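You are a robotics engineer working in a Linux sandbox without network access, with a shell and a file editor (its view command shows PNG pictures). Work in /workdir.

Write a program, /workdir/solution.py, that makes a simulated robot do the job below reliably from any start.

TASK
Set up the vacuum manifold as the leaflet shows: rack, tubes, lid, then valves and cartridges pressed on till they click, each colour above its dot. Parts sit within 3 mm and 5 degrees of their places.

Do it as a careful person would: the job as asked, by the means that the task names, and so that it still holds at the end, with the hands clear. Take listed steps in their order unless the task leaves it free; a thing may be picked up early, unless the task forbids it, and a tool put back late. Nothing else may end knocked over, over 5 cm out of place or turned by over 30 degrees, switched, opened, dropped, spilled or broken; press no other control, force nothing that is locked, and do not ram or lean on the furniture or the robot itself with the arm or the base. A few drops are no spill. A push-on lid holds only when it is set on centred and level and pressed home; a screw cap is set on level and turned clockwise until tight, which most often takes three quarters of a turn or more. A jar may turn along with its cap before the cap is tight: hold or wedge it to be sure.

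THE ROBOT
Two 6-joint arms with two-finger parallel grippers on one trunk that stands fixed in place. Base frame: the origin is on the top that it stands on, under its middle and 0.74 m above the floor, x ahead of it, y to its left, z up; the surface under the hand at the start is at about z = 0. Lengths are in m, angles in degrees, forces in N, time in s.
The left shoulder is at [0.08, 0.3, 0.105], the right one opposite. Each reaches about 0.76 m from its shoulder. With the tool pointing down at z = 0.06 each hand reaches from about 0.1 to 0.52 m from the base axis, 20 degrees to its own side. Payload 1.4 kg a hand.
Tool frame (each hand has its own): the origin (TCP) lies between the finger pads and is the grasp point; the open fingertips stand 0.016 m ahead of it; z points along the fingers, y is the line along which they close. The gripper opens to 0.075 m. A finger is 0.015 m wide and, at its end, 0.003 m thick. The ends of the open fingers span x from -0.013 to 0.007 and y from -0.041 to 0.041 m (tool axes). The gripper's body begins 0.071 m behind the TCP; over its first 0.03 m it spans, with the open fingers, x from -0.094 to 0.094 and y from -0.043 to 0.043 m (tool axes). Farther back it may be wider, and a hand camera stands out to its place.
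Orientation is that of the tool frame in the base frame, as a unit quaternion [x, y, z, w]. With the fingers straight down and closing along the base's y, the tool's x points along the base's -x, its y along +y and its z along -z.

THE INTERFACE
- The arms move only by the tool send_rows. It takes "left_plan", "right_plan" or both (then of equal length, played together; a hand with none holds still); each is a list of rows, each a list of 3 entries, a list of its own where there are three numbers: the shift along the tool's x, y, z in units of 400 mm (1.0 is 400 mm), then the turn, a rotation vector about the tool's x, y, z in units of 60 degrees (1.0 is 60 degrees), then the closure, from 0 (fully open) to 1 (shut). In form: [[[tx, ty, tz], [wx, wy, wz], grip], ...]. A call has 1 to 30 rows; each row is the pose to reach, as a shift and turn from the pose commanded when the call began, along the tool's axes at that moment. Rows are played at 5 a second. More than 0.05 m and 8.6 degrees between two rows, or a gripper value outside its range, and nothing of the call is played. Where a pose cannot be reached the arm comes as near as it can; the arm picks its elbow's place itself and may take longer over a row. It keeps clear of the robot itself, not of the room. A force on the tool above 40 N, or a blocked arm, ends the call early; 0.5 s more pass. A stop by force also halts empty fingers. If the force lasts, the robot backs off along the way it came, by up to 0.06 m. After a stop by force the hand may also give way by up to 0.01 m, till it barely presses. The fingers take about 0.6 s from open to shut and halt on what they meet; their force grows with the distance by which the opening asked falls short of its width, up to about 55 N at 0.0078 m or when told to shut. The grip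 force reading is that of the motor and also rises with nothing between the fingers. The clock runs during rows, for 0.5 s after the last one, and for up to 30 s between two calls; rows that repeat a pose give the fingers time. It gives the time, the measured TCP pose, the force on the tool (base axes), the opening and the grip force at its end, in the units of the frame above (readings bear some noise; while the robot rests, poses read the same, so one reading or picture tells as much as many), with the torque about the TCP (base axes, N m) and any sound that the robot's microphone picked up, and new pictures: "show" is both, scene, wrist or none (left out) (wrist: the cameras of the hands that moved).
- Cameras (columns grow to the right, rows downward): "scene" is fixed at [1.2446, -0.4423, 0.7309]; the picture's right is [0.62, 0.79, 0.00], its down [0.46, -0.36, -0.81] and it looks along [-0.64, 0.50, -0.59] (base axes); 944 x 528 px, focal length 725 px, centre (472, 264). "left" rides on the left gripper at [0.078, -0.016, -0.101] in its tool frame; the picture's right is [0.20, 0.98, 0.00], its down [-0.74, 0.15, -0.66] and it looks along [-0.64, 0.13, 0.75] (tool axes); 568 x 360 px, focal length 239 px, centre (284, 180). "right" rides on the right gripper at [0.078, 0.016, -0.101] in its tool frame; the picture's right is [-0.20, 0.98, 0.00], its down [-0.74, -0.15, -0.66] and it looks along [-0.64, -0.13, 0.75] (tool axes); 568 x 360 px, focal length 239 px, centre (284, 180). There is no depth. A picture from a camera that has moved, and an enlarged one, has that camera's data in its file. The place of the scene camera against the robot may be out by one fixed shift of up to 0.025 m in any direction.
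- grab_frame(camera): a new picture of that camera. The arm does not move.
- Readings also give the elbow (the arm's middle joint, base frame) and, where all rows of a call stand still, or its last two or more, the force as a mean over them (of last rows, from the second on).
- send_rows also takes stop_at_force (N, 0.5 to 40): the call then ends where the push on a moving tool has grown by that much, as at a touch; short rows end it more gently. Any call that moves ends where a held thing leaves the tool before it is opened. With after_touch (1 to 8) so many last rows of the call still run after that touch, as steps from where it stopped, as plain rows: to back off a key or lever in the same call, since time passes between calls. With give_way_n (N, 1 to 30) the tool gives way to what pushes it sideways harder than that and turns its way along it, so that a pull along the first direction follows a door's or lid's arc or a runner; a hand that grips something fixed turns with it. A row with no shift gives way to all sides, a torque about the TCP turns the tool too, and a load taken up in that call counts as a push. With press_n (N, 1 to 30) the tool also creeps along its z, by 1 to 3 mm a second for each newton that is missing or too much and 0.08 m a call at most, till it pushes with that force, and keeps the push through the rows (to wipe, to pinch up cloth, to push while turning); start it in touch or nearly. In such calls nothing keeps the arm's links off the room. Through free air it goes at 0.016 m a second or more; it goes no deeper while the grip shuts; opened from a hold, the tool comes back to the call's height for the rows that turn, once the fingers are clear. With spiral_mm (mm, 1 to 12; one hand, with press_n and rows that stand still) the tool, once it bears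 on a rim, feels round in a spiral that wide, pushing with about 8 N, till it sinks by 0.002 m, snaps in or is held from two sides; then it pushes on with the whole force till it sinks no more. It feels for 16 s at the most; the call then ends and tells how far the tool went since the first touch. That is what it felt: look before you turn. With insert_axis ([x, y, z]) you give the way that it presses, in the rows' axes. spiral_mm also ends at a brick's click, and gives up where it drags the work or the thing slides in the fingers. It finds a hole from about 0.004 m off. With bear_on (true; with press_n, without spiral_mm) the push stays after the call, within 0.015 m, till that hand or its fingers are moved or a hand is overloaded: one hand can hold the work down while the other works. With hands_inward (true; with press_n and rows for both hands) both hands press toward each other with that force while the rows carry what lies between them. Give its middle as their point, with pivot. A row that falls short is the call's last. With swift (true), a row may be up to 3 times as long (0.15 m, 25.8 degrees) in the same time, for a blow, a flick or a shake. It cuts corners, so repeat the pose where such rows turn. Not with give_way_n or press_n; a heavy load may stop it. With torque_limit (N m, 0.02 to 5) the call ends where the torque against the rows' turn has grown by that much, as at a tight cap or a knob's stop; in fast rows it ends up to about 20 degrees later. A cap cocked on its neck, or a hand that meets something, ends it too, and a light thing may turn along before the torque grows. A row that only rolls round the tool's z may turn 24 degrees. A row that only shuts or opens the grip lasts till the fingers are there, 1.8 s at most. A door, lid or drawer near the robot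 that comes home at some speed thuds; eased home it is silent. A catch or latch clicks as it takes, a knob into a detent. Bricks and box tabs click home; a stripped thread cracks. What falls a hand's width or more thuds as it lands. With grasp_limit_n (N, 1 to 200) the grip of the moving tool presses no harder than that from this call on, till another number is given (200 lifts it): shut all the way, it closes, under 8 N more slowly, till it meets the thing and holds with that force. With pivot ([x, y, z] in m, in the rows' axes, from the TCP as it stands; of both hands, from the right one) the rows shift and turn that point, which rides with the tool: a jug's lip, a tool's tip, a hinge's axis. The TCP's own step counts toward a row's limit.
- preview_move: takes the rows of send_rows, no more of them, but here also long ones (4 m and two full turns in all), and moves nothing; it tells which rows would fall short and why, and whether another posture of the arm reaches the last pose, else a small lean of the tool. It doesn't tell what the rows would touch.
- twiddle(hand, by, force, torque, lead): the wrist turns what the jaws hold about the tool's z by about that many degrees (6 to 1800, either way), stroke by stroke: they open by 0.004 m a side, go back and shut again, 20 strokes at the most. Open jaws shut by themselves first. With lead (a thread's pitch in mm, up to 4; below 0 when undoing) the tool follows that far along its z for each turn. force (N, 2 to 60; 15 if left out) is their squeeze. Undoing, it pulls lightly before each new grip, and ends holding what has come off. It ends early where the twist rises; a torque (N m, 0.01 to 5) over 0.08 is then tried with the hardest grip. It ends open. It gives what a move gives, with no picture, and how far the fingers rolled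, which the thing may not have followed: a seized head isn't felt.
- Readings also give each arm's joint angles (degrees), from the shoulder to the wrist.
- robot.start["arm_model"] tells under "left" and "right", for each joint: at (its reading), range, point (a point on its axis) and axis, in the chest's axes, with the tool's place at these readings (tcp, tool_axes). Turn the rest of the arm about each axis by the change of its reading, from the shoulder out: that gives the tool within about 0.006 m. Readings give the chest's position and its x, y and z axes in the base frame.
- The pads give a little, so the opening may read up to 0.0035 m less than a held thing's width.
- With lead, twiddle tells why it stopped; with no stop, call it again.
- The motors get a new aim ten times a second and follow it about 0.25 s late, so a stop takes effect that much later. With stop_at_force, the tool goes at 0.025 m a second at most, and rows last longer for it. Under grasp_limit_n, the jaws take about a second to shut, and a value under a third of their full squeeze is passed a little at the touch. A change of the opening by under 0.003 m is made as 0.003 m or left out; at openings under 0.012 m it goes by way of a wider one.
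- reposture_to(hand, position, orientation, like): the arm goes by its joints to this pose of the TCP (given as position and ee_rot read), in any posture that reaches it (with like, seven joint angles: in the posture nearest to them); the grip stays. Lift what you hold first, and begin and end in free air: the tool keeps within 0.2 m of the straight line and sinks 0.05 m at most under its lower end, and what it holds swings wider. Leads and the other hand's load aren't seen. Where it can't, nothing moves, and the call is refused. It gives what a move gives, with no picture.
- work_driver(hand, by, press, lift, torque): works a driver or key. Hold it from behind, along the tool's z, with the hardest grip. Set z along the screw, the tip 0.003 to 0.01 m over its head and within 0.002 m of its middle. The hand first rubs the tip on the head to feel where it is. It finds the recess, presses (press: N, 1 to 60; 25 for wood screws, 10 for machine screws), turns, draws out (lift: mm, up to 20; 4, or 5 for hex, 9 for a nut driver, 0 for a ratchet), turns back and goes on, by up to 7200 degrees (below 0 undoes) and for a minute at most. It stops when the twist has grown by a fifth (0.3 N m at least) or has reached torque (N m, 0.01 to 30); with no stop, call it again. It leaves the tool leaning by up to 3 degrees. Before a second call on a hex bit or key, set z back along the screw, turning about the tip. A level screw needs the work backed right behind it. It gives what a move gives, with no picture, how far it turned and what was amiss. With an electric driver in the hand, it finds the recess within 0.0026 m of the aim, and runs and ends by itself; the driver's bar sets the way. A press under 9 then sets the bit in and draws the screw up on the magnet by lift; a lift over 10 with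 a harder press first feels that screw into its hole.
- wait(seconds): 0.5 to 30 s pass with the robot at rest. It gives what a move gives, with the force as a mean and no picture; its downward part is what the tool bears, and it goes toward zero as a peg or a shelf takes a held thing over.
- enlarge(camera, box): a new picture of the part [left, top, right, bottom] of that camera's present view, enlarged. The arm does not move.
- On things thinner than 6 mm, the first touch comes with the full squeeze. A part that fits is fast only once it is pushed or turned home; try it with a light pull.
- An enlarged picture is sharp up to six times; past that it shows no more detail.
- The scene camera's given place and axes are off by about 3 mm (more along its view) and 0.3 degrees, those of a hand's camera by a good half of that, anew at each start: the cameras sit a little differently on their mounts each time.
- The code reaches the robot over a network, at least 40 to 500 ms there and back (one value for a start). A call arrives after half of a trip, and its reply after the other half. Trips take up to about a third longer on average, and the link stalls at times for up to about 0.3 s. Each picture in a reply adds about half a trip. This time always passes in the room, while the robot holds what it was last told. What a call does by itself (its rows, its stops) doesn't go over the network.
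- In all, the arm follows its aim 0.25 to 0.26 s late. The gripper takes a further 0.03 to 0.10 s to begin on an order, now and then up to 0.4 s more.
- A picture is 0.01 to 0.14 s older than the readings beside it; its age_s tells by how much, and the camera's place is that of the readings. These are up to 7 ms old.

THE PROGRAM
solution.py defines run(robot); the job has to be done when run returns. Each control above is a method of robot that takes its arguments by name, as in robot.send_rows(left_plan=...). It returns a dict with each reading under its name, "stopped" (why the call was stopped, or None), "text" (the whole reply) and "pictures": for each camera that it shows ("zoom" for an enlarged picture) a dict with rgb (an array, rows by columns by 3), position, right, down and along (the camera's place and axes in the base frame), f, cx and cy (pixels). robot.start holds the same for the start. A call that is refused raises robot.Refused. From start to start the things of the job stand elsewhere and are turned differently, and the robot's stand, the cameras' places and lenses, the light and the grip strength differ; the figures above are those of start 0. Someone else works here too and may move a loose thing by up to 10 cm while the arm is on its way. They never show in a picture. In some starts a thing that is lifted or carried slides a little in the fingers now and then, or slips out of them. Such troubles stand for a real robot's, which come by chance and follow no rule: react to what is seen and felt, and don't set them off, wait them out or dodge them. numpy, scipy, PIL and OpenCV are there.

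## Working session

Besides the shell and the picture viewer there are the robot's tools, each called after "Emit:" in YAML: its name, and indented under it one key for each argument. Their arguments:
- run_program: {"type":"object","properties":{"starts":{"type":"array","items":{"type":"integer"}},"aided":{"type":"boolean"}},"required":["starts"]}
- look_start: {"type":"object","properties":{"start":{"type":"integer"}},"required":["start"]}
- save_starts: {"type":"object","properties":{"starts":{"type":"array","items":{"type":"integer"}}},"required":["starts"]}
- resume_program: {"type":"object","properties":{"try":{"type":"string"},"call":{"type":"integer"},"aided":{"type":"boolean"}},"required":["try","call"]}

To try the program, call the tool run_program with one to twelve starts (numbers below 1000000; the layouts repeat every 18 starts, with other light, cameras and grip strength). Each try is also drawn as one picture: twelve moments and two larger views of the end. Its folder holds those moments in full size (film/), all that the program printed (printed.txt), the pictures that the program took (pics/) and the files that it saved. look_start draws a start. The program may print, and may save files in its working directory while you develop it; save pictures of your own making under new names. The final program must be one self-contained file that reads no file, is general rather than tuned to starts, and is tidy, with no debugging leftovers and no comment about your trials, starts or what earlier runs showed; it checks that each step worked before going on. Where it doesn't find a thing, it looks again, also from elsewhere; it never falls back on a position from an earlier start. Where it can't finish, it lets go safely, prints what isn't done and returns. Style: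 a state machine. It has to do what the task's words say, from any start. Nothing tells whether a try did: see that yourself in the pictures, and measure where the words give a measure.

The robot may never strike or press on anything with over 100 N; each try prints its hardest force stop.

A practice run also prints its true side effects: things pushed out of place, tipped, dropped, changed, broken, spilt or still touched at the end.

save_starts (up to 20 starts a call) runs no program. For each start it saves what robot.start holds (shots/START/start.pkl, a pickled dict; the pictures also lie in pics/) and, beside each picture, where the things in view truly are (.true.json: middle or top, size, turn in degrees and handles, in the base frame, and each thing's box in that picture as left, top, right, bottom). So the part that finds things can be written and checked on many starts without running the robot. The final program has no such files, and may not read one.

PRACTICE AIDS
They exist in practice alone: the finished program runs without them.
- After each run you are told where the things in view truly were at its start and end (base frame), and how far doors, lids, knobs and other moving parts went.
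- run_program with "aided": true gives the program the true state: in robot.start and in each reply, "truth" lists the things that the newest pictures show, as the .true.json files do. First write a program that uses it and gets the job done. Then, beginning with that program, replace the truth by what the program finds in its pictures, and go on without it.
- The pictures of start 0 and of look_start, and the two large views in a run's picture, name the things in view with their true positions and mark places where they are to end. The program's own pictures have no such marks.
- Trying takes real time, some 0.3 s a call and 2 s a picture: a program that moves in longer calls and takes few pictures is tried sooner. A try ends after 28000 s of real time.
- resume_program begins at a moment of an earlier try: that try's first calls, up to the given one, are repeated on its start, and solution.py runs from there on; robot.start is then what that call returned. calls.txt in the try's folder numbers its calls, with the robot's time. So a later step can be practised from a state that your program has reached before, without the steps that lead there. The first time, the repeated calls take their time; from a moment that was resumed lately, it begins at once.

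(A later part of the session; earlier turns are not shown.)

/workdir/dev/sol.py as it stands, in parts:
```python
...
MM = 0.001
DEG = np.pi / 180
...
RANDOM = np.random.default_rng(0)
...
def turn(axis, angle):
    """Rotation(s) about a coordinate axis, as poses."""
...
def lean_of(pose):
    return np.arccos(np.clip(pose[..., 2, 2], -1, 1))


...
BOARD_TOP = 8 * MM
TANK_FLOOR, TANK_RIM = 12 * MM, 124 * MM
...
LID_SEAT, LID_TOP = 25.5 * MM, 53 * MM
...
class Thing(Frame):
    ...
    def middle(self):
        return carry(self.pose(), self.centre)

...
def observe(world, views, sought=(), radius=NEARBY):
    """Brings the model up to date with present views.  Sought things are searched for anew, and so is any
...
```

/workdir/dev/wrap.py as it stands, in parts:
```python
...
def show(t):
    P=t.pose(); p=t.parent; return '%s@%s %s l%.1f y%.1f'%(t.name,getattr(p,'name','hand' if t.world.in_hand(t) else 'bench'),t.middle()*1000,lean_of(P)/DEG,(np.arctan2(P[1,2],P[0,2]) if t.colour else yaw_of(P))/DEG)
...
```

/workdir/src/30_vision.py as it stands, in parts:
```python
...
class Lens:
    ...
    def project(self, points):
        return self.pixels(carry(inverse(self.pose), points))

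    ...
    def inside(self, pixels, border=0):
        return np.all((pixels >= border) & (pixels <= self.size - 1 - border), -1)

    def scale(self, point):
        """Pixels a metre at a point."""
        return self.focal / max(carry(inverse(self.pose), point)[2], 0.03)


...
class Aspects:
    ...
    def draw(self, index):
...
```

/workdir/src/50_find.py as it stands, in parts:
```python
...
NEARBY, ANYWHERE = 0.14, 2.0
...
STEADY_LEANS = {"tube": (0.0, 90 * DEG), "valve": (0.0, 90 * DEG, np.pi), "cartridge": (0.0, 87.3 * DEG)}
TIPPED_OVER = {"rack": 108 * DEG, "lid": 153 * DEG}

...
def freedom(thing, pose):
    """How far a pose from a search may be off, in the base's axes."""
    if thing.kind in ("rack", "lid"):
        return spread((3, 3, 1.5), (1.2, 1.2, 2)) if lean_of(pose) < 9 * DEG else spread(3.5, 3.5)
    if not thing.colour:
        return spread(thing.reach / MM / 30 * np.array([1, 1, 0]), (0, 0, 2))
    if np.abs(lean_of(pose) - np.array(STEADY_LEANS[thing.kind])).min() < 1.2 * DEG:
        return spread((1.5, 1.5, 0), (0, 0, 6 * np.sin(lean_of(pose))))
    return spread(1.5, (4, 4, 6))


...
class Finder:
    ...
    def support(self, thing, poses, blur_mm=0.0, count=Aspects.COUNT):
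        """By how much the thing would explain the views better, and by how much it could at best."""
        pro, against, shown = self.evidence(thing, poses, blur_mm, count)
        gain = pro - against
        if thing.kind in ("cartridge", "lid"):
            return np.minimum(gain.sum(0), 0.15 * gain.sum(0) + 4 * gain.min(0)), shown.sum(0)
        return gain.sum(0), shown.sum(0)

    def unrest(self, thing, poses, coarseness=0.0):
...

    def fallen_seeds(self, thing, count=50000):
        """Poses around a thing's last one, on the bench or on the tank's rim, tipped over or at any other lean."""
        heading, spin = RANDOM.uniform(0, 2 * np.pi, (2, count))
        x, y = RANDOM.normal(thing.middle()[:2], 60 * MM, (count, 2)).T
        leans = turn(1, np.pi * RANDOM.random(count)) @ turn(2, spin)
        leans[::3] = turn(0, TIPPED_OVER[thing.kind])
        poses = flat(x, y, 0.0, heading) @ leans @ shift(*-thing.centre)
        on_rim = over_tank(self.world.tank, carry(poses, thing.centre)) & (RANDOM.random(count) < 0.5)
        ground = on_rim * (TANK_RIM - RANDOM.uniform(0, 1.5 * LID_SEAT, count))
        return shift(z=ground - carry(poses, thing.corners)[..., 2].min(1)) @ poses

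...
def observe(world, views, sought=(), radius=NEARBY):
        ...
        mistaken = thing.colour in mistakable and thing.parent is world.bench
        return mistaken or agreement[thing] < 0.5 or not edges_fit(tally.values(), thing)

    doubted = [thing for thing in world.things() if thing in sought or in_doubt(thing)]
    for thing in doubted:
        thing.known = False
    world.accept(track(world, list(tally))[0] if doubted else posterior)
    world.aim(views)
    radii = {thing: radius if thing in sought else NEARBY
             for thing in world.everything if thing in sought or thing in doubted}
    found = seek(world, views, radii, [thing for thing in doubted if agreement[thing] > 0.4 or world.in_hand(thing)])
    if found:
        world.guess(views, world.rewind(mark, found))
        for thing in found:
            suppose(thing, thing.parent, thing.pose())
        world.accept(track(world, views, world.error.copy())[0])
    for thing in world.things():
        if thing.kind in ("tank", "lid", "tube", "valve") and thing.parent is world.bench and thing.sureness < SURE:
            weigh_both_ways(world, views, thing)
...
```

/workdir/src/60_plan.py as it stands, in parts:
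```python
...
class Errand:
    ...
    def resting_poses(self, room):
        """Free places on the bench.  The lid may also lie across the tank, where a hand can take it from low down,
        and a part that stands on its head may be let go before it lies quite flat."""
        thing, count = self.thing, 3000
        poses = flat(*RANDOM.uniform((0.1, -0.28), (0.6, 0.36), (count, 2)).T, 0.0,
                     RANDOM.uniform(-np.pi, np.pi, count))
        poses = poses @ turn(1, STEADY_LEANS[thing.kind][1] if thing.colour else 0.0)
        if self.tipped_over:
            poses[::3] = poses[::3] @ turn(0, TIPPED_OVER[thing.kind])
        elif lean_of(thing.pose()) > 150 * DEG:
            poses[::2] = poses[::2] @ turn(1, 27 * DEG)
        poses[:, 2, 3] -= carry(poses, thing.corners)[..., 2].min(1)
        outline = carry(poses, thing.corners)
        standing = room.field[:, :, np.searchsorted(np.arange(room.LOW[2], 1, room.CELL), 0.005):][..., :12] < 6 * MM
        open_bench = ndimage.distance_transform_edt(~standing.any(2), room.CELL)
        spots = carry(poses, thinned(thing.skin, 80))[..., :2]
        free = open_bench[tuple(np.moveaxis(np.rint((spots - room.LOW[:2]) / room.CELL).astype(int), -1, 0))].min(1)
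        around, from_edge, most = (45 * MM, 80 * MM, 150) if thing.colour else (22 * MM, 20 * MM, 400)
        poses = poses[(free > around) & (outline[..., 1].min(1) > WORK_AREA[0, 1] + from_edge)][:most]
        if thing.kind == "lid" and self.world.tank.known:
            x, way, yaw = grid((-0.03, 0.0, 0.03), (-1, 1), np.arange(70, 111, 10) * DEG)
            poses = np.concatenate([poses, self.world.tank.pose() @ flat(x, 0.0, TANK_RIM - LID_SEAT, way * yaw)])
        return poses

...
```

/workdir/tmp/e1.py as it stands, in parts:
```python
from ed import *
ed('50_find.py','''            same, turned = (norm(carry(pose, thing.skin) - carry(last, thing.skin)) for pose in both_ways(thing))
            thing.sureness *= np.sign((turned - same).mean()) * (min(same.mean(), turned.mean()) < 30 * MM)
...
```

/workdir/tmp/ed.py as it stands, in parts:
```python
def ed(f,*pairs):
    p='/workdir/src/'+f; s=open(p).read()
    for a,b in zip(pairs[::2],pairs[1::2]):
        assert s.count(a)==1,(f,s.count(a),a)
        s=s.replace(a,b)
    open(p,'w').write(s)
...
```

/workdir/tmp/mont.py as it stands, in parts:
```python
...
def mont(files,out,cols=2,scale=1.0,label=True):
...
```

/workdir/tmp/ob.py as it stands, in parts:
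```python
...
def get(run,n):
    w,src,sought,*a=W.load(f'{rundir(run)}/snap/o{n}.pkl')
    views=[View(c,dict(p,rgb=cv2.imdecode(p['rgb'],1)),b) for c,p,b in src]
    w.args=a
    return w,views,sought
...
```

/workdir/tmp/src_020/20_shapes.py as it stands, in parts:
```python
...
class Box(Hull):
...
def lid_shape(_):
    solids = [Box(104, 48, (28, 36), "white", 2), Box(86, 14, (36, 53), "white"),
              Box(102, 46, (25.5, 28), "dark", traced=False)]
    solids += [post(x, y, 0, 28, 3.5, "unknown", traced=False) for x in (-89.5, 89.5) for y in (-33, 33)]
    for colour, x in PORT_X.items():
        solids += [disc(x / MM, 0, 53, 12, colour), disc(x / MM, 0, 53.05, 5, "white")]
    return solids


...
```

View /workdir/tmp/m.png

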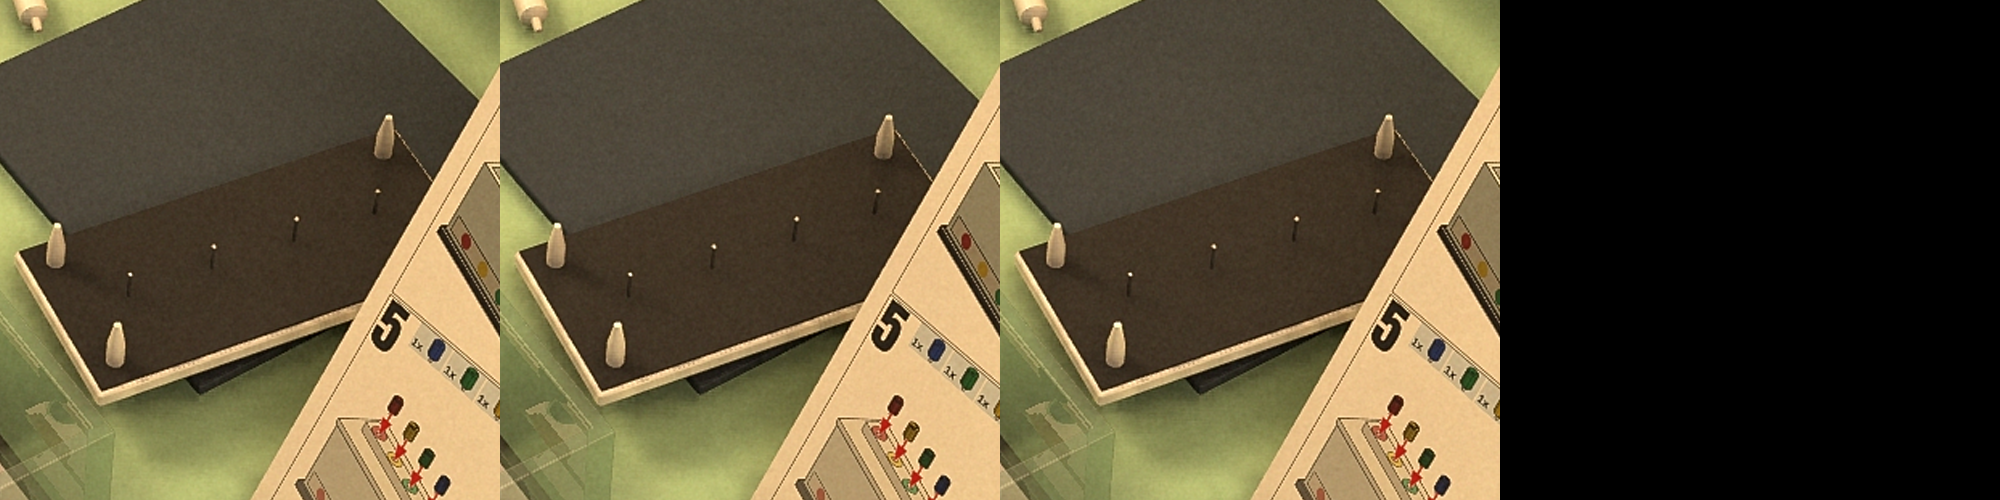

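```bash
cd /workdir/tmp; sed -n 1,124p ../src/20_shapes.py; grep -n "^class Aspects" -A125 ../src/30_vision.py
```

```text
# ---------------------------------------------------------------------------------------------
# Solid models (dimensions in mm)
# ---------------------------------------------------------------------------------------------

COLOURS = ("red", "yellow", "green", "blue")
PAINTS = {  # colour of a face that looks up, in a picture balanced on the bench; opacity
    "unknown": ((110, 95, 60), 1), "bench": ((165, 185, 100), 1), "dark": ((54, 54, 39), 1),
    "grey": ((135, 131, 90), 1), "white": ((222, 204, 132), 1), "red": ((170, 42, 20), 1),
    "yellow": ((210, 174, 14), 1), "green": ((44, 120, 38), 1), "blue": ((44, 72, 98), 1),
    "hand": ((62, 56, 38), 1), "milky": ((188, 170, 100), 1), "paper": ((205, 188, 125), 1),
    "shade": ((80, 77, 50), 1), "glass": ((112, 125, 68), 0.45), "clear": ((215, 200, 130), 0.25)}
PAINT = {name: k for k, name in enumerate(PAINTS)}
PAINT_RGB = np.array([rgb for rgb, _ in PAINTS.values()], float)
PAINT_OPACITY = np.array([opacity for _, opacity in PAINTS.values()], float)


class Hull:
    """A convex solid.  Its lines (start, end, radius) are the edges that pictures are matched on."""

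    def __init__(self, corners, paint, lines=(), hard=True):
        self.corners = corners = np.array(corners, float) * MM
        hull = ConvexHull(corners)
        self.triangles = corners[hull.simplices]
        self.planes = self.faces = np.unique(hull.equations.round(7), axis=0)
        self.centre = (corners.min(0) + corners.max(0)) / 2
        self.reach = norm(corners - self.centre).max()
        self.paint, self.hard = PAINT[paint], hard
        self.lines = [(np.array(a) * MM, np.array(b) * MM, radius * MM) for a, b, radius in lines]
        self.circles = []

    def hit(self, origin, rays):
        """Distance along each ray to the solid (inf for a miss) and the normal there."""
        slope = rays @ self.faces[:, :3].T
        slope[np.abs(slope) < 1e-12] = 1e-12
        reach = -(self.faces[:, :3] @ origin + self.faces[:, 3]) / slope
        entries = np.where(slope < 0, reach, -np.inf)
        near, far = entries.max(1), np.where(slope > 0, reach, np.inf).min(1)
        return np.where((near < far) & (near > 0), near, np.inf), self.faces[entries.argmax(1), :3]

    def distance(self, points):
        return (points @ self.planes[:, :3].T + self.planes[:, 3]).max(-1)

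    def skin(self, spacing):
        points = []
        for triangle in self.triangles:
            count = int(norm(triangle - np.roll(triangle, 1, 0)).max() / spacing) + 1
            u, v = np.triu_indices(count + 1)
            points += list(np.column_stack([u, v - u, count - v]) @ triangle / count)
        touching = (np.abs(points @ self.planes[:, :3].T + self.planes[:, 3]) < 0.01 * MM).sum(1)
        return np.array(points)[np.argsort(-touching, kind="stable")]


class Box(Hull):
    def __init__(self, x, y, z, paint, bevel=0.0, traced=True, hard=True):
        spans = [(-s, s) if np.isscalar(s) else s for s in (x, y, z)]
        core = np.array(list(itertools.product(*[(a + bevel, b - bevel) for a, b in spans])))
        lines = [(core[i], core[i | bit], bevel) for i in range(8) for bit in (1, 2, 4) if not i & bit]
        super().__init__(list(itertools.product(*spans)), paint, lines if traced else (), hard)
        self.half = np.ptp(spans, axis=1) * MM / 2
        if bevel:
            normals = unit(np.array([n for n in itertools.product((-1.0, 0.0, 1.0), repeat=3) if n.count(0) == 1]))
            offsets = ((core @ normals.T).max(0) + bevel) * MM
            self.faces = np.vstack([self.planes, np.column_stack([normals, -offsets])])

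    def distance(self, points):
        beyond = np.abs(points - self.centre) - self.half
        return norm(np.maximum(beyond, 0)) + np.minimum(beyond.max(-1), 0)


class Rod:
    """A cylinder between two points."""

    def __init__(self, start, end, radius, paint, traced=True, hard=True):
        start, end = np.array(start, float) * MM, np.array(end, float) * MM
        self.centre, self.axis = (start + end) / 2, unit(end - start)
        self.half, self.radius = norm(end - start) / 2, radius * MM
        self.reach = np.hypot(self.half, self.radius)
        self.corners = np.vstack([point + np.sqrt(2) * self.radius * ring(self.axis, 4) for point in (start, end)])
        self.paint, self.hard = PAINT[paint], hard
        thick = self.half > 0.3 * MM
        self.lines = [(start, end, self.radius)] if traced and thick else []
        self.circles = [(point, self.axis, self.radius) for point in (end, start)[:1 + thick] if traced]

    def hit(self, origin, rays):
        origin = origin - self.centre
        height, climb = origin @ self.axis, rays @ self.axis
        climb[np.abs(climb) < 1e-12] = 1e-12
        start, drift = origin - height * self.axis, rays - climb[:, None] * self.axis
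        a, b = (drift ** 2).sum(1) + 1e-15, drift @ start
        square = b ** 2 - a * (start @ start - self.radius ** 2)
        root = np.sqrt(np.maximum(square, 0))
        cap, wall = (-np.sign(climb) * self.half - height) / climb, (-b - root) / a
        near = np.maximum(cap, wall)
        far = np.minimum((np.sign(climb) * self.half - height) / climb, (root - b) / a)
        normal = np.where((cap > wall)[:, None], -np.sign(climb)[:, None] * self.axis,
                          (start + wall[:, None] * drift) / self.radius)
        return np.where((square > 0) & (near < far) & (near > 0), near, np.inf), normal

    def distance(self, points):
        points = points - self.centre
        height = points @ self.axis
        radial = np.sqrt(np.maximum((points ** 2).sum(-1) - height ** 2, 0)) - self.radius
        axial = np.abs(height) - self.half
        return np.hypot(np.maximum(radial, 0), np.maximum(axial, 0)) + np.minimum(np.maximum(radial, axial), 0)

    def skin(self, spacing):
        heights = np.linspace(-self.half, self.half, int(2 * self.half / spacing) + 2)
        around = self.radius * ring(self.axis, max(int(2 * np.pi * self.radius / spacing), 4))
        return np.vstack([self.centre + height * self.axis + around for height in np.roll(heights, 1)])


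def skin_points(solids, spacing):
    """Points on the hard solids' surfaces, about so far apart; corners and edges come first."""
    points = np.vstack([solid.skin(spacing) for solid in solids if solid.hard])
    kept = np.ones(len(points), bool)
    for first, second in sorted(cKDTree(points).query_pairs(0.65 * spacing)):
        kept[second] &= not kept[first]
    return points[kept]


def post(x, y, low, high, radius, paint, **options):
    return Rod((x, y, low), (x, y, high), radius, paint, **options)
233:class Aspects:
234-    """For each direction of view, points that a group of shapes shows, with their classes, and points
235-    just outside of it, with the negative of the class that has to end before them."""
236-
237-    DIRECTIONS, COUNT, SIZE = sphere_points(300), 480, 80
238-
239-    def __init__(self, shapes, centre, reach):
240-        self.shapes, self.centre, self.reach = shapes, centre, reach
241-        self.points = np.zeros((len(self.DIRECTIONS), self.COUNT, 3), np.float32)
242-        self.classes = np.zeros(self.points.shape[:2], np.int8)
243-
244-    def take(self, eyes, count):
245-        nearest = ((eyes - self.centre) @ self.DIRECTIONS.T).argmax(1)
246-        for index in np.unique(nearest):
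247-            if not self.classes[index, 0]:
248-                self.draw(index)
249-        return self.points[nearest, :count], self.classes[nearest, :count]
250-
251-    def draw(self, index):
252-        direction, border, aloft = self.DIRECTIONS[index], 3.5 * MM + 0.06 * self.reach, shift(z=5.0)
253-        steps = np.linspace(-1, 1, self.SIZE) * (self.reach + border)
254-        shapes = [(owner, aloft @ pose, solids) for owner, pose, solids in self.shapes]
255-        hits = Hits(shapes, carry(aloft, self.centre + 2 * direction),
256-                    unit(np.stack(grid(steps, steps), -1) @ ring(direction, 4)[:2] - 2 * direction))
257-        gap, nearest = ndimage.distance_transform_edt((hits.shape < 0).reshape(self.SIZE, -1), steps[1] - steps[0],
258-                                                      return_indices=True)
259-        gap, nearest = gap.ravel(), (nearest[0] * self.SIZE + nearest[1]).ravel()
260-        classes = hits.classes()[nearest] * np.select([gap == 0, np.abs(gap / border - 0.75) < 0.3], [1, -1])
261-        shown = np.flatnonzero(classes)
262-        if not len(shown):
263-            self.points[index], self.classes[index] = self.centre, PAINT["white"]
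264-            return
265-        inner = np.maximum(classes[shown], 0)
266-        weight = np.bincount(inner)[inner] ** -0.4
267-        weight[inner == 0] *= 0.5 * weight[inner > 0].sum() / weight[inner == 0].sum()
268-        marks = shown[np.searchsorted(np.cumsum(weight) / weight.sum(), np.arange(self.COUNT) * 0.618034 % 1)]
269-        hits.depth = hits.depth[nearest]
270-        self.points[index], self.classes[index] = hits.points()[marks] - aloft[:3, 3], classes[marks]
271-
272-
273-class Backdrop(Hits):
274-    """The model drawn coarsely into a view, to weigh what a thing would add to it."""
275-
276-    def __init__(self, view, shapes):
277-        self.view, self.step = view, int(view.size[0] // 140)
278-        columns, rows = (np.arange(0, size, self.step) + (self.step - 1) / 2 for size in view.size)
279-        self.rows = len(rows)
280-        super().__init__(shapes, view.pose[:3, 3], view.rays(np.stack(grid(columns, rows), -1)))
281-
282-    def cell(self, column, row):
283-        return column // self.step * self.rows + row // self.step
284-
285-    def weigh(self, thing, poses, blur_mm=0.0, count=Aspects.COUNT):
286-        """For the points of a thing at each pose: what speaks for it there, what speaks against it,
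287-        how much could speak for it at best, and whether it is a coloured one."""
288-        view = self.view
289-        in_camera = (inverse(view.pose) @ poses).astype(np.float32)
290-        points, classes = thing.aspects.take(inverse(in_camera)[:, :3, 3], count)
291-        seen = carry(in_camera, points)
292-        pixel = np.rint(view.pixels(seen))
293-        inside = view.inside(pixel) & (seen[..., 2] > 0.02)
294-        column, row = np.moveaxis((pixel * inside[..., None]).astype(int), -1, 0)
295-        cell = self.cell(column, row)
296-        scale = view.focal / np.maximum(carry(in_camera, thing.centre)[:, 2], 0.05)
297-        blur = blur_mm * MM * np.median(scale)
298-        blur = int(2 ** min(np.round(np.log2(blur)), 5)) if blur > 0.71 else 0
299-        chances, column, row = view.classes(blur), column // max(blur, 1), row // max(blur, 1)
300-        depth = norm(seen)
301-        weight = (inside & (depth < self.depth[cell] + 6 * MM + 0.1 * (classes < 0) * thing.reach)) * 1.5 / count
302-        weight *= np.minimum(thing.reach * scale / 16, 1)[:, None]
303-        behind, kind = self.classes()[cell], np.abs(classes)
304-        kind = np.where(self.veils[PAINT["glass"]][cell] < depth, kind % VEILED + VEILED, kind)
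305-        behind = np.where(kind > VEILED, behind % VEILED + VEILED * (behind > 0), behind)
306-        own = chances[row, column, kind] / 255
307-        spilling = own * (behind != kind) * ((behind > 0) | COLOURED[kind])
308-        against = np.where(classes > 0, chances[row, column, behind] / 255, spilling)
309-        return weight * own * (classes > 0), weight * against, weight * (classes > 0), COLOURED[kind]
310-
311-    def paleness(self, poses):
312-        """For a tube at each pose: how much paler the view is along its clear wall than beside it, and how
313-        much it could be at best."""
314-        view, axis = self.view, carry(poses, np.outer(np.linspace(10, 62, 10) * MM, UP))
315-        across = unit(np.cross(axis - self.origin, poses[:, None, :3, 2]))
316-        points = axis + np.array([-12, 12, -3, 3])[:, None, None, None] * MM * across
317-        pixel = np.rint(view.project(points))
318-        inside = view.inside(pixel).all(0)
319-        column, row = np.moveaxis((pixel * inside[..., None]).astype(int), -1, 0)
320-        cell = self.cell(column, row)
321-        surplus = (tones(view.rgb[row, column]) - tones(self.colours())[cell]) @ (1, 6, 0)
322-        weight = inside * (self.depth[cell] > norm(points - self.origin) - 4 * MM)[2:]
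323-        weight = weight * np.minimum(norm(pixel[0] - pixel[1]) / 40, 1)
324-        contrast = np.clip((surplus[2:] - surplus[:2].max(0)) / 0.4, 0, 1)
325-        return (weight * contrast).mean((0, 2)), weight.mean((0, 2))
```

```bash
cd /workdir/tmp; python3 - <<'E'
from ed import *
ed('50_find.py','''TIPPED_OVER = {"rack": 108 * DEG, "lid": 153 * DEG}''','''TIPPED_OVER = {"rack": (108 * DEG,), "lid": (64 * DEG, np.pi)}''',
'''        leans[::3] = turn(0, TIPPED_OVER[thing.kind])''','''        leans[::3] = turn(0, RANDOM.choice(TIPPED_OVER[thing.kind], count)[::3])''',
'''        if thing.kind in ("cartridge", "lid"):
            return np.minimum(gain.sum(0), 0.15 * gain.sum(0) + 4 * gain.min(0)), shown.sum(0)
        return gain.sum(0), shown.sum(0)
''','''        needs_both = thing.kind == "cartridge" or thing.kind == "lid" and poses[:, 2, 2] > -0.8
        weakest = np.where(needs_both, 0.15 * gain.sum(0) + 4 * gain.min(0), np.inf)
        return np.minimum(gain.sum(0), weakest), shown.sum(0)
''')
ed('60_plan.py','''turn(0, TIPPED_OVER[thing.kind])''','''turn(0, TIPPED_OVER[thing.kind][0])''')
E
cd ..; python3 build.py; cd tmp; python3 ob.py -v -q 22_79:310,316,323,329,335,341 22_82:376,382,389,395,401,407 | grep -v "^found"
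```

```text
 cand lid 1.36 [476. 161.  34.] 172; 1.33 [481. 172.  38.] 161; 1.25 [468. 196.  38.] 167; 1.17 [483. 165.  48.] 159;
 cand board 1.21 [463. 237.   4.] 0; 1.21 [462. 239.   4.] 0; 0.88 [477. 224.   4.] 0; 0.85 [443. 232.   4.] 0;
22_79 310 11.3s []
 cand lid 1.26 [475. 172.  43.] 165; 1.22 [466. 171.  35.] 167; 1.20 [416. 236.  26.] 178; 1.16 [477. 164.  34.] 147;
 cand leaflet 1.16 [842. 212. 130.] 0; 0.44 [893. 245. 130.] 0; 0.35 [831. 224. 130.] 0; 0.21 [875. 254. 130.] 0;
 cand board 1.16 [464. 237.   4.] 0; 1.16 [462. 239.   4.] 0; 0.83 [446. 248.   4.] 0; 0.83 [467. 228.   4.] 0;
22_79 316 12.8s ['leaflet@bench [842.3 212.4 130. ] l0.0 y9.2']
 cand lid 1.05 [471. 237.  29.] 176; 0.97 [453. 201.  33.] 172; 0.95 [464. 185.  39.] 166; 0.94 [485. 192.  36.] 161;
 cand board 1.01 [466. 235.   4.] 0; 1.01 [462. 239.   4.] 0; 0.85 [484. 229.   4.] 0; 0.81 [457. 240.   4.] 0;
22_79 323 10.7s []
 cand lid 1.24 [487. 175.  46.] 154; 1.18 [467. 193.  34.] 168; 1.18 [474. 201.  44.] 167; 1.10 [522. 195.  37.] 174;
 cand board 1.31 [466. 234.   4.] 0; 1.31 [462. 239.   4.] 0; 0.98 [459. 246.   4.] 0; 0.87 [485. 220.   4.] 0;
22_79 329 11.7s []
 cand lid 0.06 [651. 268.  61.] 157; 0.00 [673. 353.  28.] 2; -0.00 [654. 307.  33.] 6; -0.01 [802. 272.  39.] 5;
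22_79 335 8.2s []
 cand lid 1.23 [476. 175.  30.] 156; 1.16 [478. 174.  31.] 168; 1.12 [482. 192.  33.] 160; 0.93 [514. 185.  34.] 178;
 cand board 1.17 [468. 236.   4.] 0; 1.17 [462. 239.   4.] 0; 1.09 [467. 240.   4.] 0; 0.99 [485. 224.   4.] 0;
22_79 341 11.0s []
 cand lid 0.58 [244. 309.  29.] 175; 0.33 [289. 302.  55.] 161; 0.29 [250. 299.  48.] 158; 0.26 [319. 325.  63.] 154;
22_82 376 8.0s []
 cand lid 0.96 [244. 311.  32.] 174; 0.79 [246. 314.  32.] 175; 0.75 [252. 305.  37.] 172; 0.71 [254. 318.  46.] 158;
22_82 382 9.6s ['lid@bench [242.7 311.1  30.5] l174.6 y47.9']
 cand lid 1.27 [240. 312.  26.] 178; 1.26 [238. 308.  28.] 178; 0.97 [247. 292.  36.] 176; 0.69 [254. 308.  38.] 175;
22_82 389 9.8s ['lid@bench [231.  316.3  26.1] l176.8 y46.9']
 cand lid 0.88 [247. 304.  32.] 176; 0.59 [258. 302.  41.] 169; 0.59 [246. 264.  53.] 160; 0.57 [253. 305.  39.] 170;
22_82 395 9.8s ['lid@bench [244.9 311.4  41.2] l175.0 y-135.0']
 cand lid 0.56 [258. 288.  45.] 169; 0.56 [251. 292.  40.] 171; 0.43 [298. 316.  53.] 160; 0.41 [252. 274.  49.] 163;
22_82 401 7.7s []
 cand lid 1.20 [240. 308.  27.] 177; 0.96 [241. 311.  30.] 173; 0.87 [251. 308.  34.] 174; 0.87 [230. 294.  33.] 174;
22_82 407 9.9s ['lid@bench [237.5 310.9  29.1] l174.9 y-133.6']
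```

```bash
cd /workdir/tmp; python3 - <<'E'
from ed import *
ed('50_find.py','''(1.2, 1.2, 2)) if lean_of(pose) < 9 * DEG else''','''(1.2, 1.2, 2)) if np.sin(lean_of(pose)) < 9 * DEG else''',
'''        ground = on_rim * (TANK_RIM - RANDOM.uniform(0, 1.5 * LID_SEAT, count))''','''        ground = np.where(on_rim, TANK_RIM - RANDOM.uniform(0, 1.5 * LID_SEAT, count), BOARD_TOP / 2)''',
'''    radii = {thing: radius if thing in sought else NEARBY
             for thing in world.everything if thing in sought or thing in doubted}
''','''    radii = {thing: radius if thing in sought else NEARBY
             for thing in [world.board] * (world.board in doubted) + world.everything if thing in [*sought, *doubted]}
''')
E
cd ..; grep -n "self.everything\|self.large" src/40_world.py; python3 build.py; cd tmp; python3 ob.py -v -q 22_79:310,316,323,329,335,341 22_82:376,382,389,395,401,407 | grep -v "^found\|cand board\|cand leaf"; sed -n '/^class Edges/,/^class Aspects/p' ../src/30_vision.py
```

```text
152:        self.large = [Thing(self, kind) for kind in ("stand", "tank", "lid", "rack", "leaflet", "board")]
153:        self.stand, self.tank, self.lid, self.rack, self.leaflet, self.board = self.large
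156:        self.everything = self.large + list(self.parts.values())
181:        return [thing for thing in self.everything if all(link.known for link in thing.lineage())]
210:        others = [thing for thing in self.everything if thing.parent and without not in thing.lineage()]
 cand lid 0.07 [762. 258.  36.] 2; -0.01 [821. 275.  36.] 2; -0.04 [799. 280.  36.] 1; -0.04 [570. 151.  74.] 144;
22_79 310 10.9s []
 cand lid -0.03 [543. 177.  31.] 173; -0.18 [651. 242.  31.] 5; -0.25 [776. 240.  34.] 4; -0.26 [603. 281.  27.] 3;
22_79 316 13.3s ['leaflet@bench [841.8 212.5 130. ] l0.0 y9.3']
 cand lid 0.28 [539. 180.  34.] 179; 0.16 [544. 178.  33.] 176; 0.08 [544. 179.  31.] 178; -0.02 [813. 208.  37.] 4;
22_79 323 12.2s ['lid@bench [540.4 178.6  33.4] l179.7 y81.4']
 cand lid 0.00 [787. 238.  34.] 5; 0.00 [772. 304.  32.] 2; 0.00 [778. 308.  29.] 2; 0.00 [794. 254.  28.] 1;
22_79 329 11.9s []
 cand lid -0.00 [666. 309.  33.] 1; -0.01 [643. 303.  39.] 8; -0.01 [817. 240.  33.] 1; -0.04 [670. 349.  31.] 2;
22_79 335 8.1s []
 cand lid 0.31 [541. 178.  34.] 179; 0.11 [540. 191.  33.] 176; -0.01 [801. 225.  42.] 8; -0.01 [807. 194.  35.] 6;
22_79 341 11.5s []
 cand lid 0.61 [241. 308.  28.] 177; 0.58 [242. 308.  29.] 177; 0.51 [249. 308.  32.] 178; 0.32 [308. 316.  61.] 160;
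22_82 376 10.1s ['lid@bench [244.8 311.1  35.9] l177.1 y48.5']
 cand lid 1.11 [241. 311.  26.] 176; 1.08 [240. 309.  28.] 177; 0.96 [230. 298.  27.] 178; 0.71 [254. 306.  37.] 172;
22_82 382 9.2s ['lid@bench [241.4 310.7  26.4] l176.7 y47.8']
 cand lid 1.25 [239. 308.  27.] 179; 0.92 [233. 295.  32.] 177; 0.91 [238. 299.  31.] 175; 0.81 [256. 286.  42.] 169;
22_82 389 9.1s ['lid@bench [232.4 313.5  28.5] l177.1 y46.7']
 cand lid 0.87 [243. 309.  30.] 178; 0.71 [256. 307.  36.] 172; 0.68 [233. 314.  25.] 178; 0.58 [268. 293.  47.] 166;
22_82 395 8.5s ['lid@bench [240.8 314.   37.3] l177.1 y46.2']
 cand lid 0.57 [242. 307.  30.] 177; 0.54 [263. 308.  39.] 171; 0.46 [265. 301.  43.] 171; 0.44 [298. 286.  66.] 154;
22_82 401 7.1s []
 cand lid 1.31 [239. 310.  25.] 177; 1.08 [239. 310.  28.] 178; 0.95 [241. 309.  29.] 173; 0.91 [246. 308.  32.] 178;
22_82 407 9.2s ['lid@bench [235.1 313.9  31.1] l177.6 y-135.6']
```

```bash
cd /workdir/tmp; sed -n 1,232p ../src/30_vision.py | sed -n '/^class Hits/,$p'; python3 - <<'E'
from ob import *
ims=[]
for run,n in (('22_79',323),('22_82',382),('22_82',389),('22_82',407)):
    w,views,sought=get(run,n); observe(w,views,sought,*w.args); print(W.show(w.lid),W.show(w.stand))
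    c=w.lid.middle()
    for v in views:
        px=v.project(c); s=v.scale(c)*.12
        if v.inside(px[None].astype(int))[0] and s>50:
            im=draw(w,v,250/s); k=250/s
            M=np.array([[1,0,250-px[0]*k],[0,1,250-px[1]*k]]); ims.append(cv2.warpAffine(im,M,(500,500)))
mont(ims[:8],'m.png',4)
E
```

```text
class Hits:
    """What rays from one point meet among placed shapes, each given as (owner, pose, solids)."""

    def __init__(self, shapes, origin, rays):
        self.origin, self.rays, self.count = origin, rays, 0
        self.depth = np.where(rays[:, 2] < -1e-3, -origin[2] / np.minimum(rays[:, 2], -1e-3), 9.0)
        x, y, _ = self.points().T
        self.paint = np.where((x > 0) & (x < 1.0) & (y > -0.33) & (y < 0.42), PAINT["bench"], PAINT["unknown"])
        self.shape, self.upward = np.full(len(rays), -1), np.ones(len(rays))
        self.veils = {PAINT[name]: np.full(len(rays), np.inf) for name in ("clear", "glass")}
        for _, pose, solids in shapes:
            self.add(pose, solids)

    def add(self, pose, solids):
        start, local = carry(inverse(pose), self.origin), self.rays @ pose[:3, :3]
        for solid in solids:
            offset = solid.centre - start
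            gap = offset @ offset - solid.reach ** 2
            near = np.flatnonzero(local @ offset > np.sqrt(gap)) if gap > 0 else np.arange(len(local))
            if not len(near):
                continue
            depth, normal = solid.hit(start, local[near])
            if solid.paint in self.veils:
                np.minimum.at(self.veils[solid.paint], near, depth)
                continue
            closer = depth < self.depth[near]
            near = near[closer]
            self.depth[near], self.paint[near], self.shape[near] = depth[closer], solid.paint, self.count
            self.upward[near] = normal[closer] @ pose[2, :3]
        self.count += 1

    def points(self):
        return self.origin + self.depth[:, None] * self.rays

    def colours(self):
        rgb = PAINT_RGB[self.paint] * (0.75 + 0.25 * self.upward)[:, None]
        for paint, depth in self.veils.items():
            rgb += (depth < self.depth)[:, None] * PAINT_OPACITY[paint] * (PAINT_RGB[paint] - rgb)
        return rgb

    def classes(self):
        return (CLASS_OF[self.paint] + VEILED * (self.veils[PAINT["glass"]] < self.depth)) * (self.paint > 0)


def outline_samples(view, pose, solids, spacing):
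    """Points and tangents on a shape's edges and silhouettes, about `spacing` pixels apart."""
    eye = carry(inverse(pose), view.pose[:3, 3])
    points, tangents = [np.zeros((0, 3))], [np.zeros((0, 3))]
    for solid in solids:
        step = max(spacing * norm(solid.centre - eye) / view.focal, 1.2 * MM, solid.reach / 25)
        for start, end, radius in solid.lines:
            count = int(norm(end - start) / step)
            along = start + ((np.arange(count) + 0.5) / max(count, 1))[:, None] * (end - start)
            tangent = unit(end - start)
            to_eye = eye - start - ((eye - start) @ tangent) * tangent
            sine = min(radius / max(norm(to_eye), 1e-6), 1.0)
            across = np.sqrt(1 - sine ** 2) * np.cross(tangent, unit(to_eye))
            for side in (-1, 1) if radius else (0,):
                outward = radius * (side * across + sine * unit(to_eye))
                buried = (outward * ((start + end) / 2 - solid.centre) < -1e-9).any()
                points.append(along[:0 if buried else count] + outward)
                tangents.append(np.tile(tangent, (len(points[-1]), 1)))
        for centre, axis, radius in solid.circles:
            count = max(int(2 * np.pi * radius / step), 8)
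            radial = ring(axis, count)
            points.append(centre + radius * radial)
            tangents.append(np.cross(axis, radial))
    groups = np.repeat(np.arange(len(points)), [len(p) for p in points])
    return np.vstack(points), np.vstack(tangents), groups


class Outline:
    """The visible edges of some owners in a view, with the step of colour expected across each."""

    def __init__(self, view, shapes, owners, spacing=4):
        self.view = view
        eye, to_camera, columns = view.pose[:3, 3], inverse(view.pose), []
        for index, (owner, pose, solids) in enumerate(shapes):
            local, tangent, group = outline_samples(view, pose, solids if owner in owners else [], spacing)
            columns.append((local, carry(pose, local), tangent @ pose[:3, :3].T,
                            np.full(len(local), index), group + 1000 * index))
        local, points, tangent, shape, group = (np.concatenate(column) for column in zip(*columns))
        seen = carry(to_camera, points)
        pixel = view.pixels(seen)
        along = view.pixels(carry(to_camera, points + 0.1 * MM * tangent)) - pixel
        scale = view.focal / np.maximum(seen[:, 2], 1e-3)
        keep = np.flatnonzero((seen[:, 2] > 0.03) & view.inside(pixel, 4) & (norm(along) > 0.02 * MM * scale))
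        normal = unit(along[keep, ::-1] * (1, -1))
        pixel, scale, depth = pixel[keep], scale[keep], norm(points[keep] - eye)
        aside = np.maximum(1.6, 1.4 * MM * scale)[:, None] * normal
        hits = Hits(shapes, eye, view.rays(np.vstack([pixel + part * aside for part in (-1, 1, 0, -0.3, 0.3)])))
        rgb, paint, reach, met = (a.reshape((5, len(keep)) + a.shape[1:])
                                  for a in (hits.colours(), hits.paint, hits.depth, hits.shape))
        open_side = paint[:2] == PAINT["unknown"]
        hidden = reach[2] < depth - np.where(met[2] == shape[keep], 6 * MM, 2 * MM)
        hidden |= ((reach[:2] < depth - 12 * MM) & (met[:2] != shape[keep])).any(0)
        hidden |= (open_side & (reach[:2] < depth + 4 * MM)).any(0) | open_side.all(0)
        kind = CLASS_OF[paint]
        good = ~hidden & (kind[0] != kind[1]) & (kind[:2] == kind[3:]).all(0) & (norm(rgb[1] - rgb[0]) > 28)
        self.local, self.points, self.shape, self.group = (a[keep][good] for a in (local, points, shape, group))
        self.normal, self.scale = normal[good], scale[good]
        self.sides, self.open_side = rgb[:2, good], open_side[:, good]

    def match(self, pixel, reach):
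        """Distance along each normal from `pixel` to the likeliest edge; NaN where there is none."""
        half = int(np.ceil(reach.max())) + 3
        offsets = np.arange(-half, half + 1, dtype=np.float32)
        where = (pixel[:, None] + offsets[:, None] * self.normal[:, None]).astype(np.float32)
        profile = cv2.remap(self.view.rgb, where[..., 0], where[..., 1], cv2.INTER_LINEAR,
                            borderMode=cv2.BORDER_REPLICATE)
        before, after, offsets = profile[:, :-4], profile[:, 4:], offsets[2:-2]
        first = np.where(self.open_side[0, :, None, None], before, self.sides[0][:, None])
        second = np.where(self.open_side[1, :, None, None], after, self.sides[1][:, None])
        expected, change = second - first, profile[:, 3:-1] - profile[:, 1:-3]
        strength = np.maximum((change * unit(expected)).sum(-1), 0)
        hue_miss = sum(norm((tones(seen + 25) - tones(want + 25)) * (0.55, 1.2, 0.9)) ** 2
                       for seen, want in ((before, first + expected / 8), (after, second - expected / 8)))
        peak = (strength >= np.roll(strength, 1, 1)) & (strength > np.roll(strength, -1, 1))
        peak &= (strength > np.maximum(7, 0.1 * norm(expected))) & (strength > 0.5 * norm(change))
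        peak &= (np.abs(offsets) <= reach[:, None]) & (hue_miss < 0.8)
        merit = peak * np.sqrt(strength) * np.exp(-2 * hue_miss - (offsets / reach[:, None]) ** 2)
        best = np.clip(merit.argmax(1), 1, len(offsets) - 2)
        low, top, high = (strength[np.arange(len(best)), best + k] for k in (-1, 0, 1))
        fine = 0.5 * (high - low) / np.maximum(2 * top - low - high, 1e-6)
        return np.where(merit.max(1) > 0, offsets[best] + np.clip(fine, -1, 1), np.nan)


def sphere_points(count):
    height, angle = 1 - (2 * np.arange(count) + 1) / count, np.arange(count) * np.pi * (3 - np.sqrt(5))
    return np.column_stack([np.sqrt(1 - height ** 2) * np.cos(angle), np.sqrt(1 - height ** 2) * np.sin(angle), height])


lid@bench [505.2   4.   56.4] l26.9 y99.1 stand@bench [201.8  19.   23.2] l0.0 y0.0
lid@bench [241.3 310.7  26.2] l176.8 y47.8 stand@bench [286.2  19.1  23. ] l0.0 y0.7
lid@bench [229.4 318.2  25.2] l177.5 y46.8 stand@bench [286.2  19.1  23. ] l0.0 y0.8
lid@bench [232.  316.5  26.9] l178.3 y47.1 stand@bench [286.3  19.1  23. ] l0.0 y0.7
```

View /workdir/tmp/m.png

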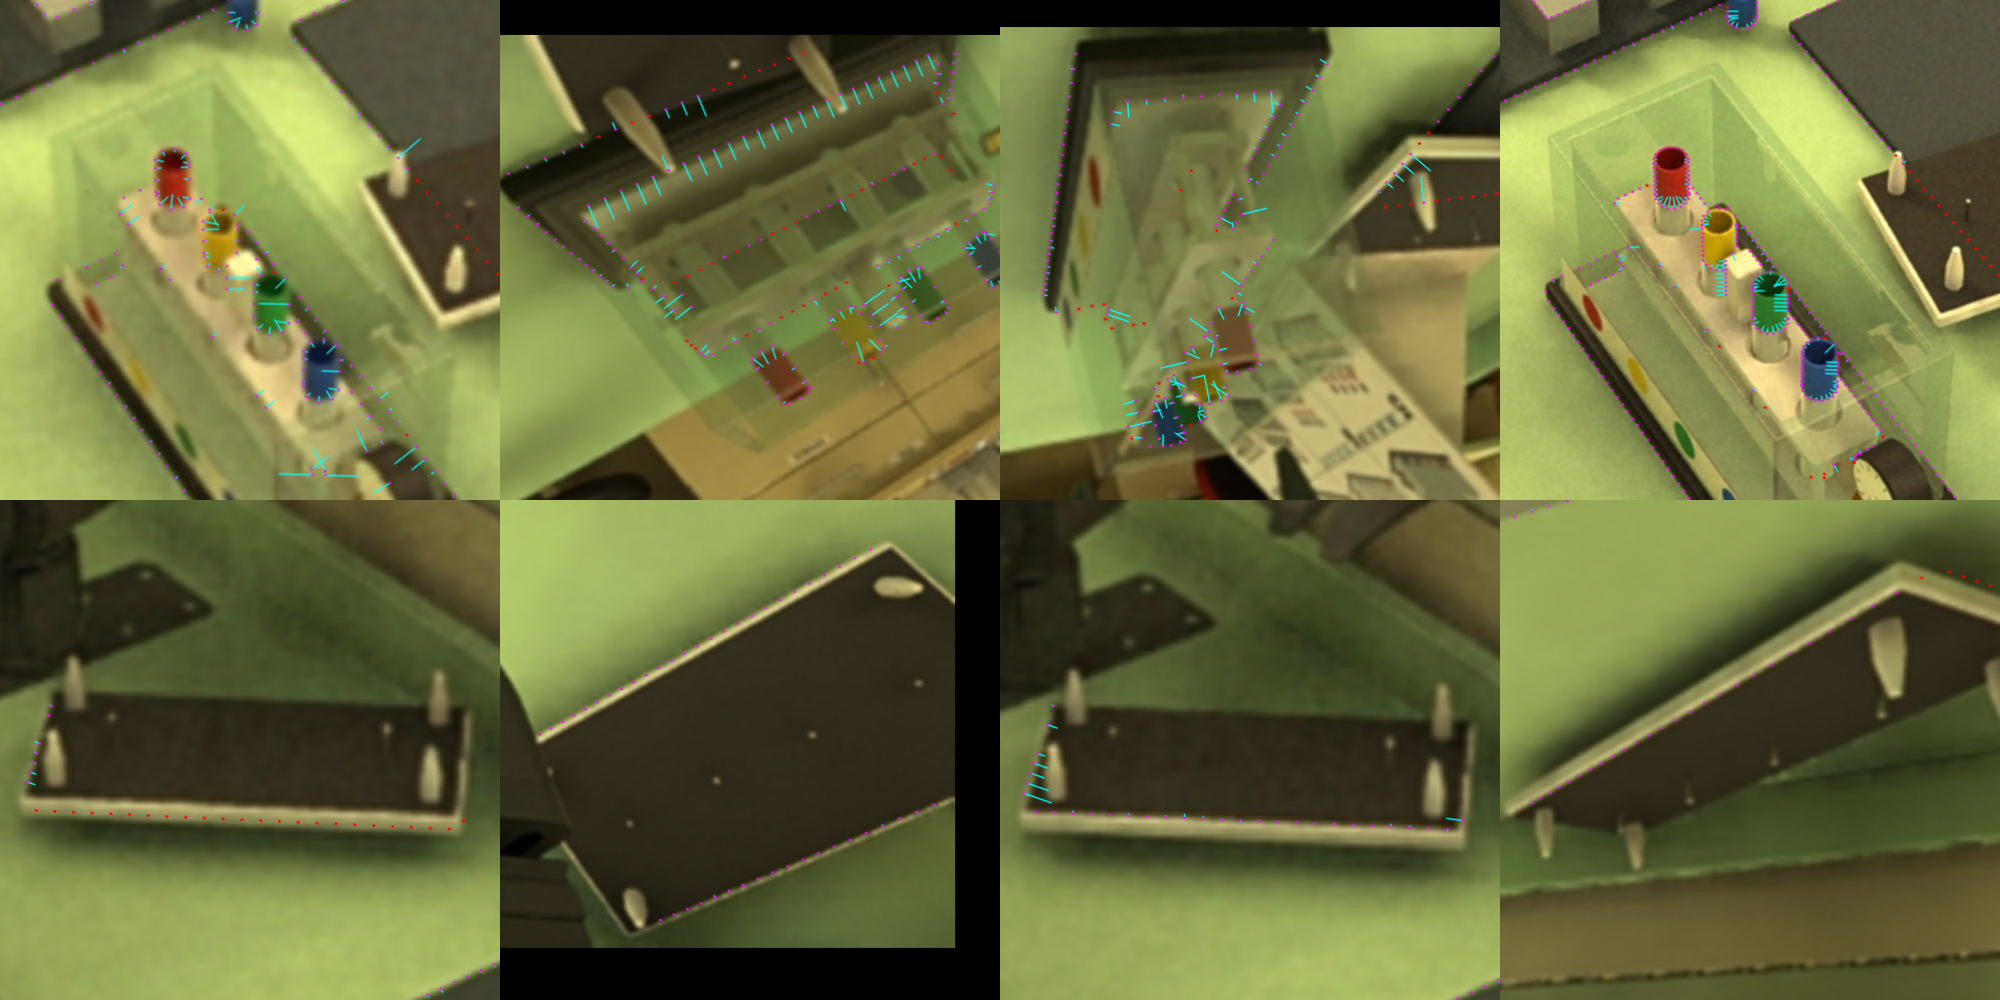

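```bash
cd /workdir/tmp; python3 - <<'E'
from ed import *
ed('20_shapes.py','''              Box(102, 46, (25.5, 28), "dark", traced=False)]''','''              Box(102, 46, (25.5, 28), "dark")]''')
ed('50_find.py','''count=50000''','''count=90000''','''thing.middle()[:2], 60 * MM''','''thing.middle()[:2], 90 * MM''',
'''leans[::3] = turn(0, RANDOM.choice(TIPPED_OVER[thing.kind], count)[::3])''','''leans[::2] = turn(0, RANDOM.choice(TIPPED_OVER[thing.kind], count // 2))''')
E
cd ..; python3 build.py; cd tmp; (python3 ob.py -v -q 22_79:310,316,323,329,335,341 > a.txt &  python3 ob.py -v -q  22_82:376,382,389,395,401,407 >b.txt; wait); cat a.txt b.txt| grep -v "^found\|cand board\|cand leaf"
```

```text
 cand lid 0.07 [762. 258.  36.] 2; -0.01 [821. 275.  36.] 2; -0.02 [743. 335.  96.] 67; -0.04 [799. 280.  36.] 1;
22_79 310 11.3s []
 cand lid -0.23 [778. 239.  34.] 5; -0.24 [604. 281.  28.] 2; -0.26 [651. 244.  28.] 3; -0.28 [563. 317.  56.] 71;
22_79 316 12.8s ['leaflet@bench [842.4 213.  130. ] l0.0 y9.4']
 cand lid 0.12 [815. 244.  43.] 170; -0.02 [806. 206.  40.] 7; -0.02 [810. 214.  40.] 1; -0.03 [817. 203.  33.] 4;
22_79 323 12.0s []
 cand lid 0.00 [792. 244.  30.] 2; 0.00 [781. 314.  34.] 2; 0.00 [762. 302.  34.] 4; 0.00 [789. 261.  34.] 3;
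22_79 329 12.3s []
 cand lid 0.10 [772. 263.  37.] 164; 0.10 [655. 278.  53.] 160; 0.04 [640. 281.  33.] 174; 0.01 [694. 307.  28.] 173;
22_79 335 9.1s []
 cand lid 0.07 [730. 253.  54.] 170; 0.04 [763. 200.  47.] 169; 0.00 [759. 198.  45.] 168; -0.01 [812. 228.  39.] 4;
22_79 341 12.6s []
 cand lid 0.60 [240. 308.  28.] 177; 0.58 [241. 311.  27.] 177; 0.51 [249. 308.  34.] 176; 0.47 [237. 311.  28.] 172;
22_82 376 10.2s ['lid@bench [241.3 310.7  26.9] l178.5 y-132.1']
 cand lid 1.13 [241. 311.  27.] 177; 1.07 [240. 310.  28.] 178; 0.80 [231. 296.  39.] 169; 0.67 [245. 295.  38.] 171;
22_82 382 9.9s ['lid@bench [241.1 310.6  26.5] l177.8 y47.8']
 cand lid 1.31 [239. 312.  25.] 179; 1.19 [241. 309.  28.] 177; 1.16 [242. 313.  27.] 179; 1.02 [240. 302.  31.] 175;
22_82 389 11.5s ['lid@bench [239.6 311.1  25.7] l179.0 y48.2']
 cand lid 0.92 [240. 311.  27.] 179; 0.88 [245. 307.  31.] 177; 0.69 [257. 287.  44.] 169; 0.66 [256. 307.  36.] 173;
22_82 395 11.2s ['lid@bench [241.6 310.4  27.3] l178.5 y47.8']
 cand lid 0.62 [247. 305.  32.] 175; 0.57 [242. 310.  27.] 177; 0.56 [248. 293.  38.] 171; 0.52 [262. 306.  40.] 170;
22_82 401 11.1s ['lid@bench [247.6 306.7  31.8] l178.3 y-132.5']
 cand lid 1.30 [239. 310.  26.] 177; 1.20 [240. 310.  27.] 179; 1.19 [240. 308.  27.] 177; 1.10 [241. 311.  27.] 180;
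22_82 407 11.8s ['lid@bench [240.1 310.2  26.1] l178.7 y47.9']
```

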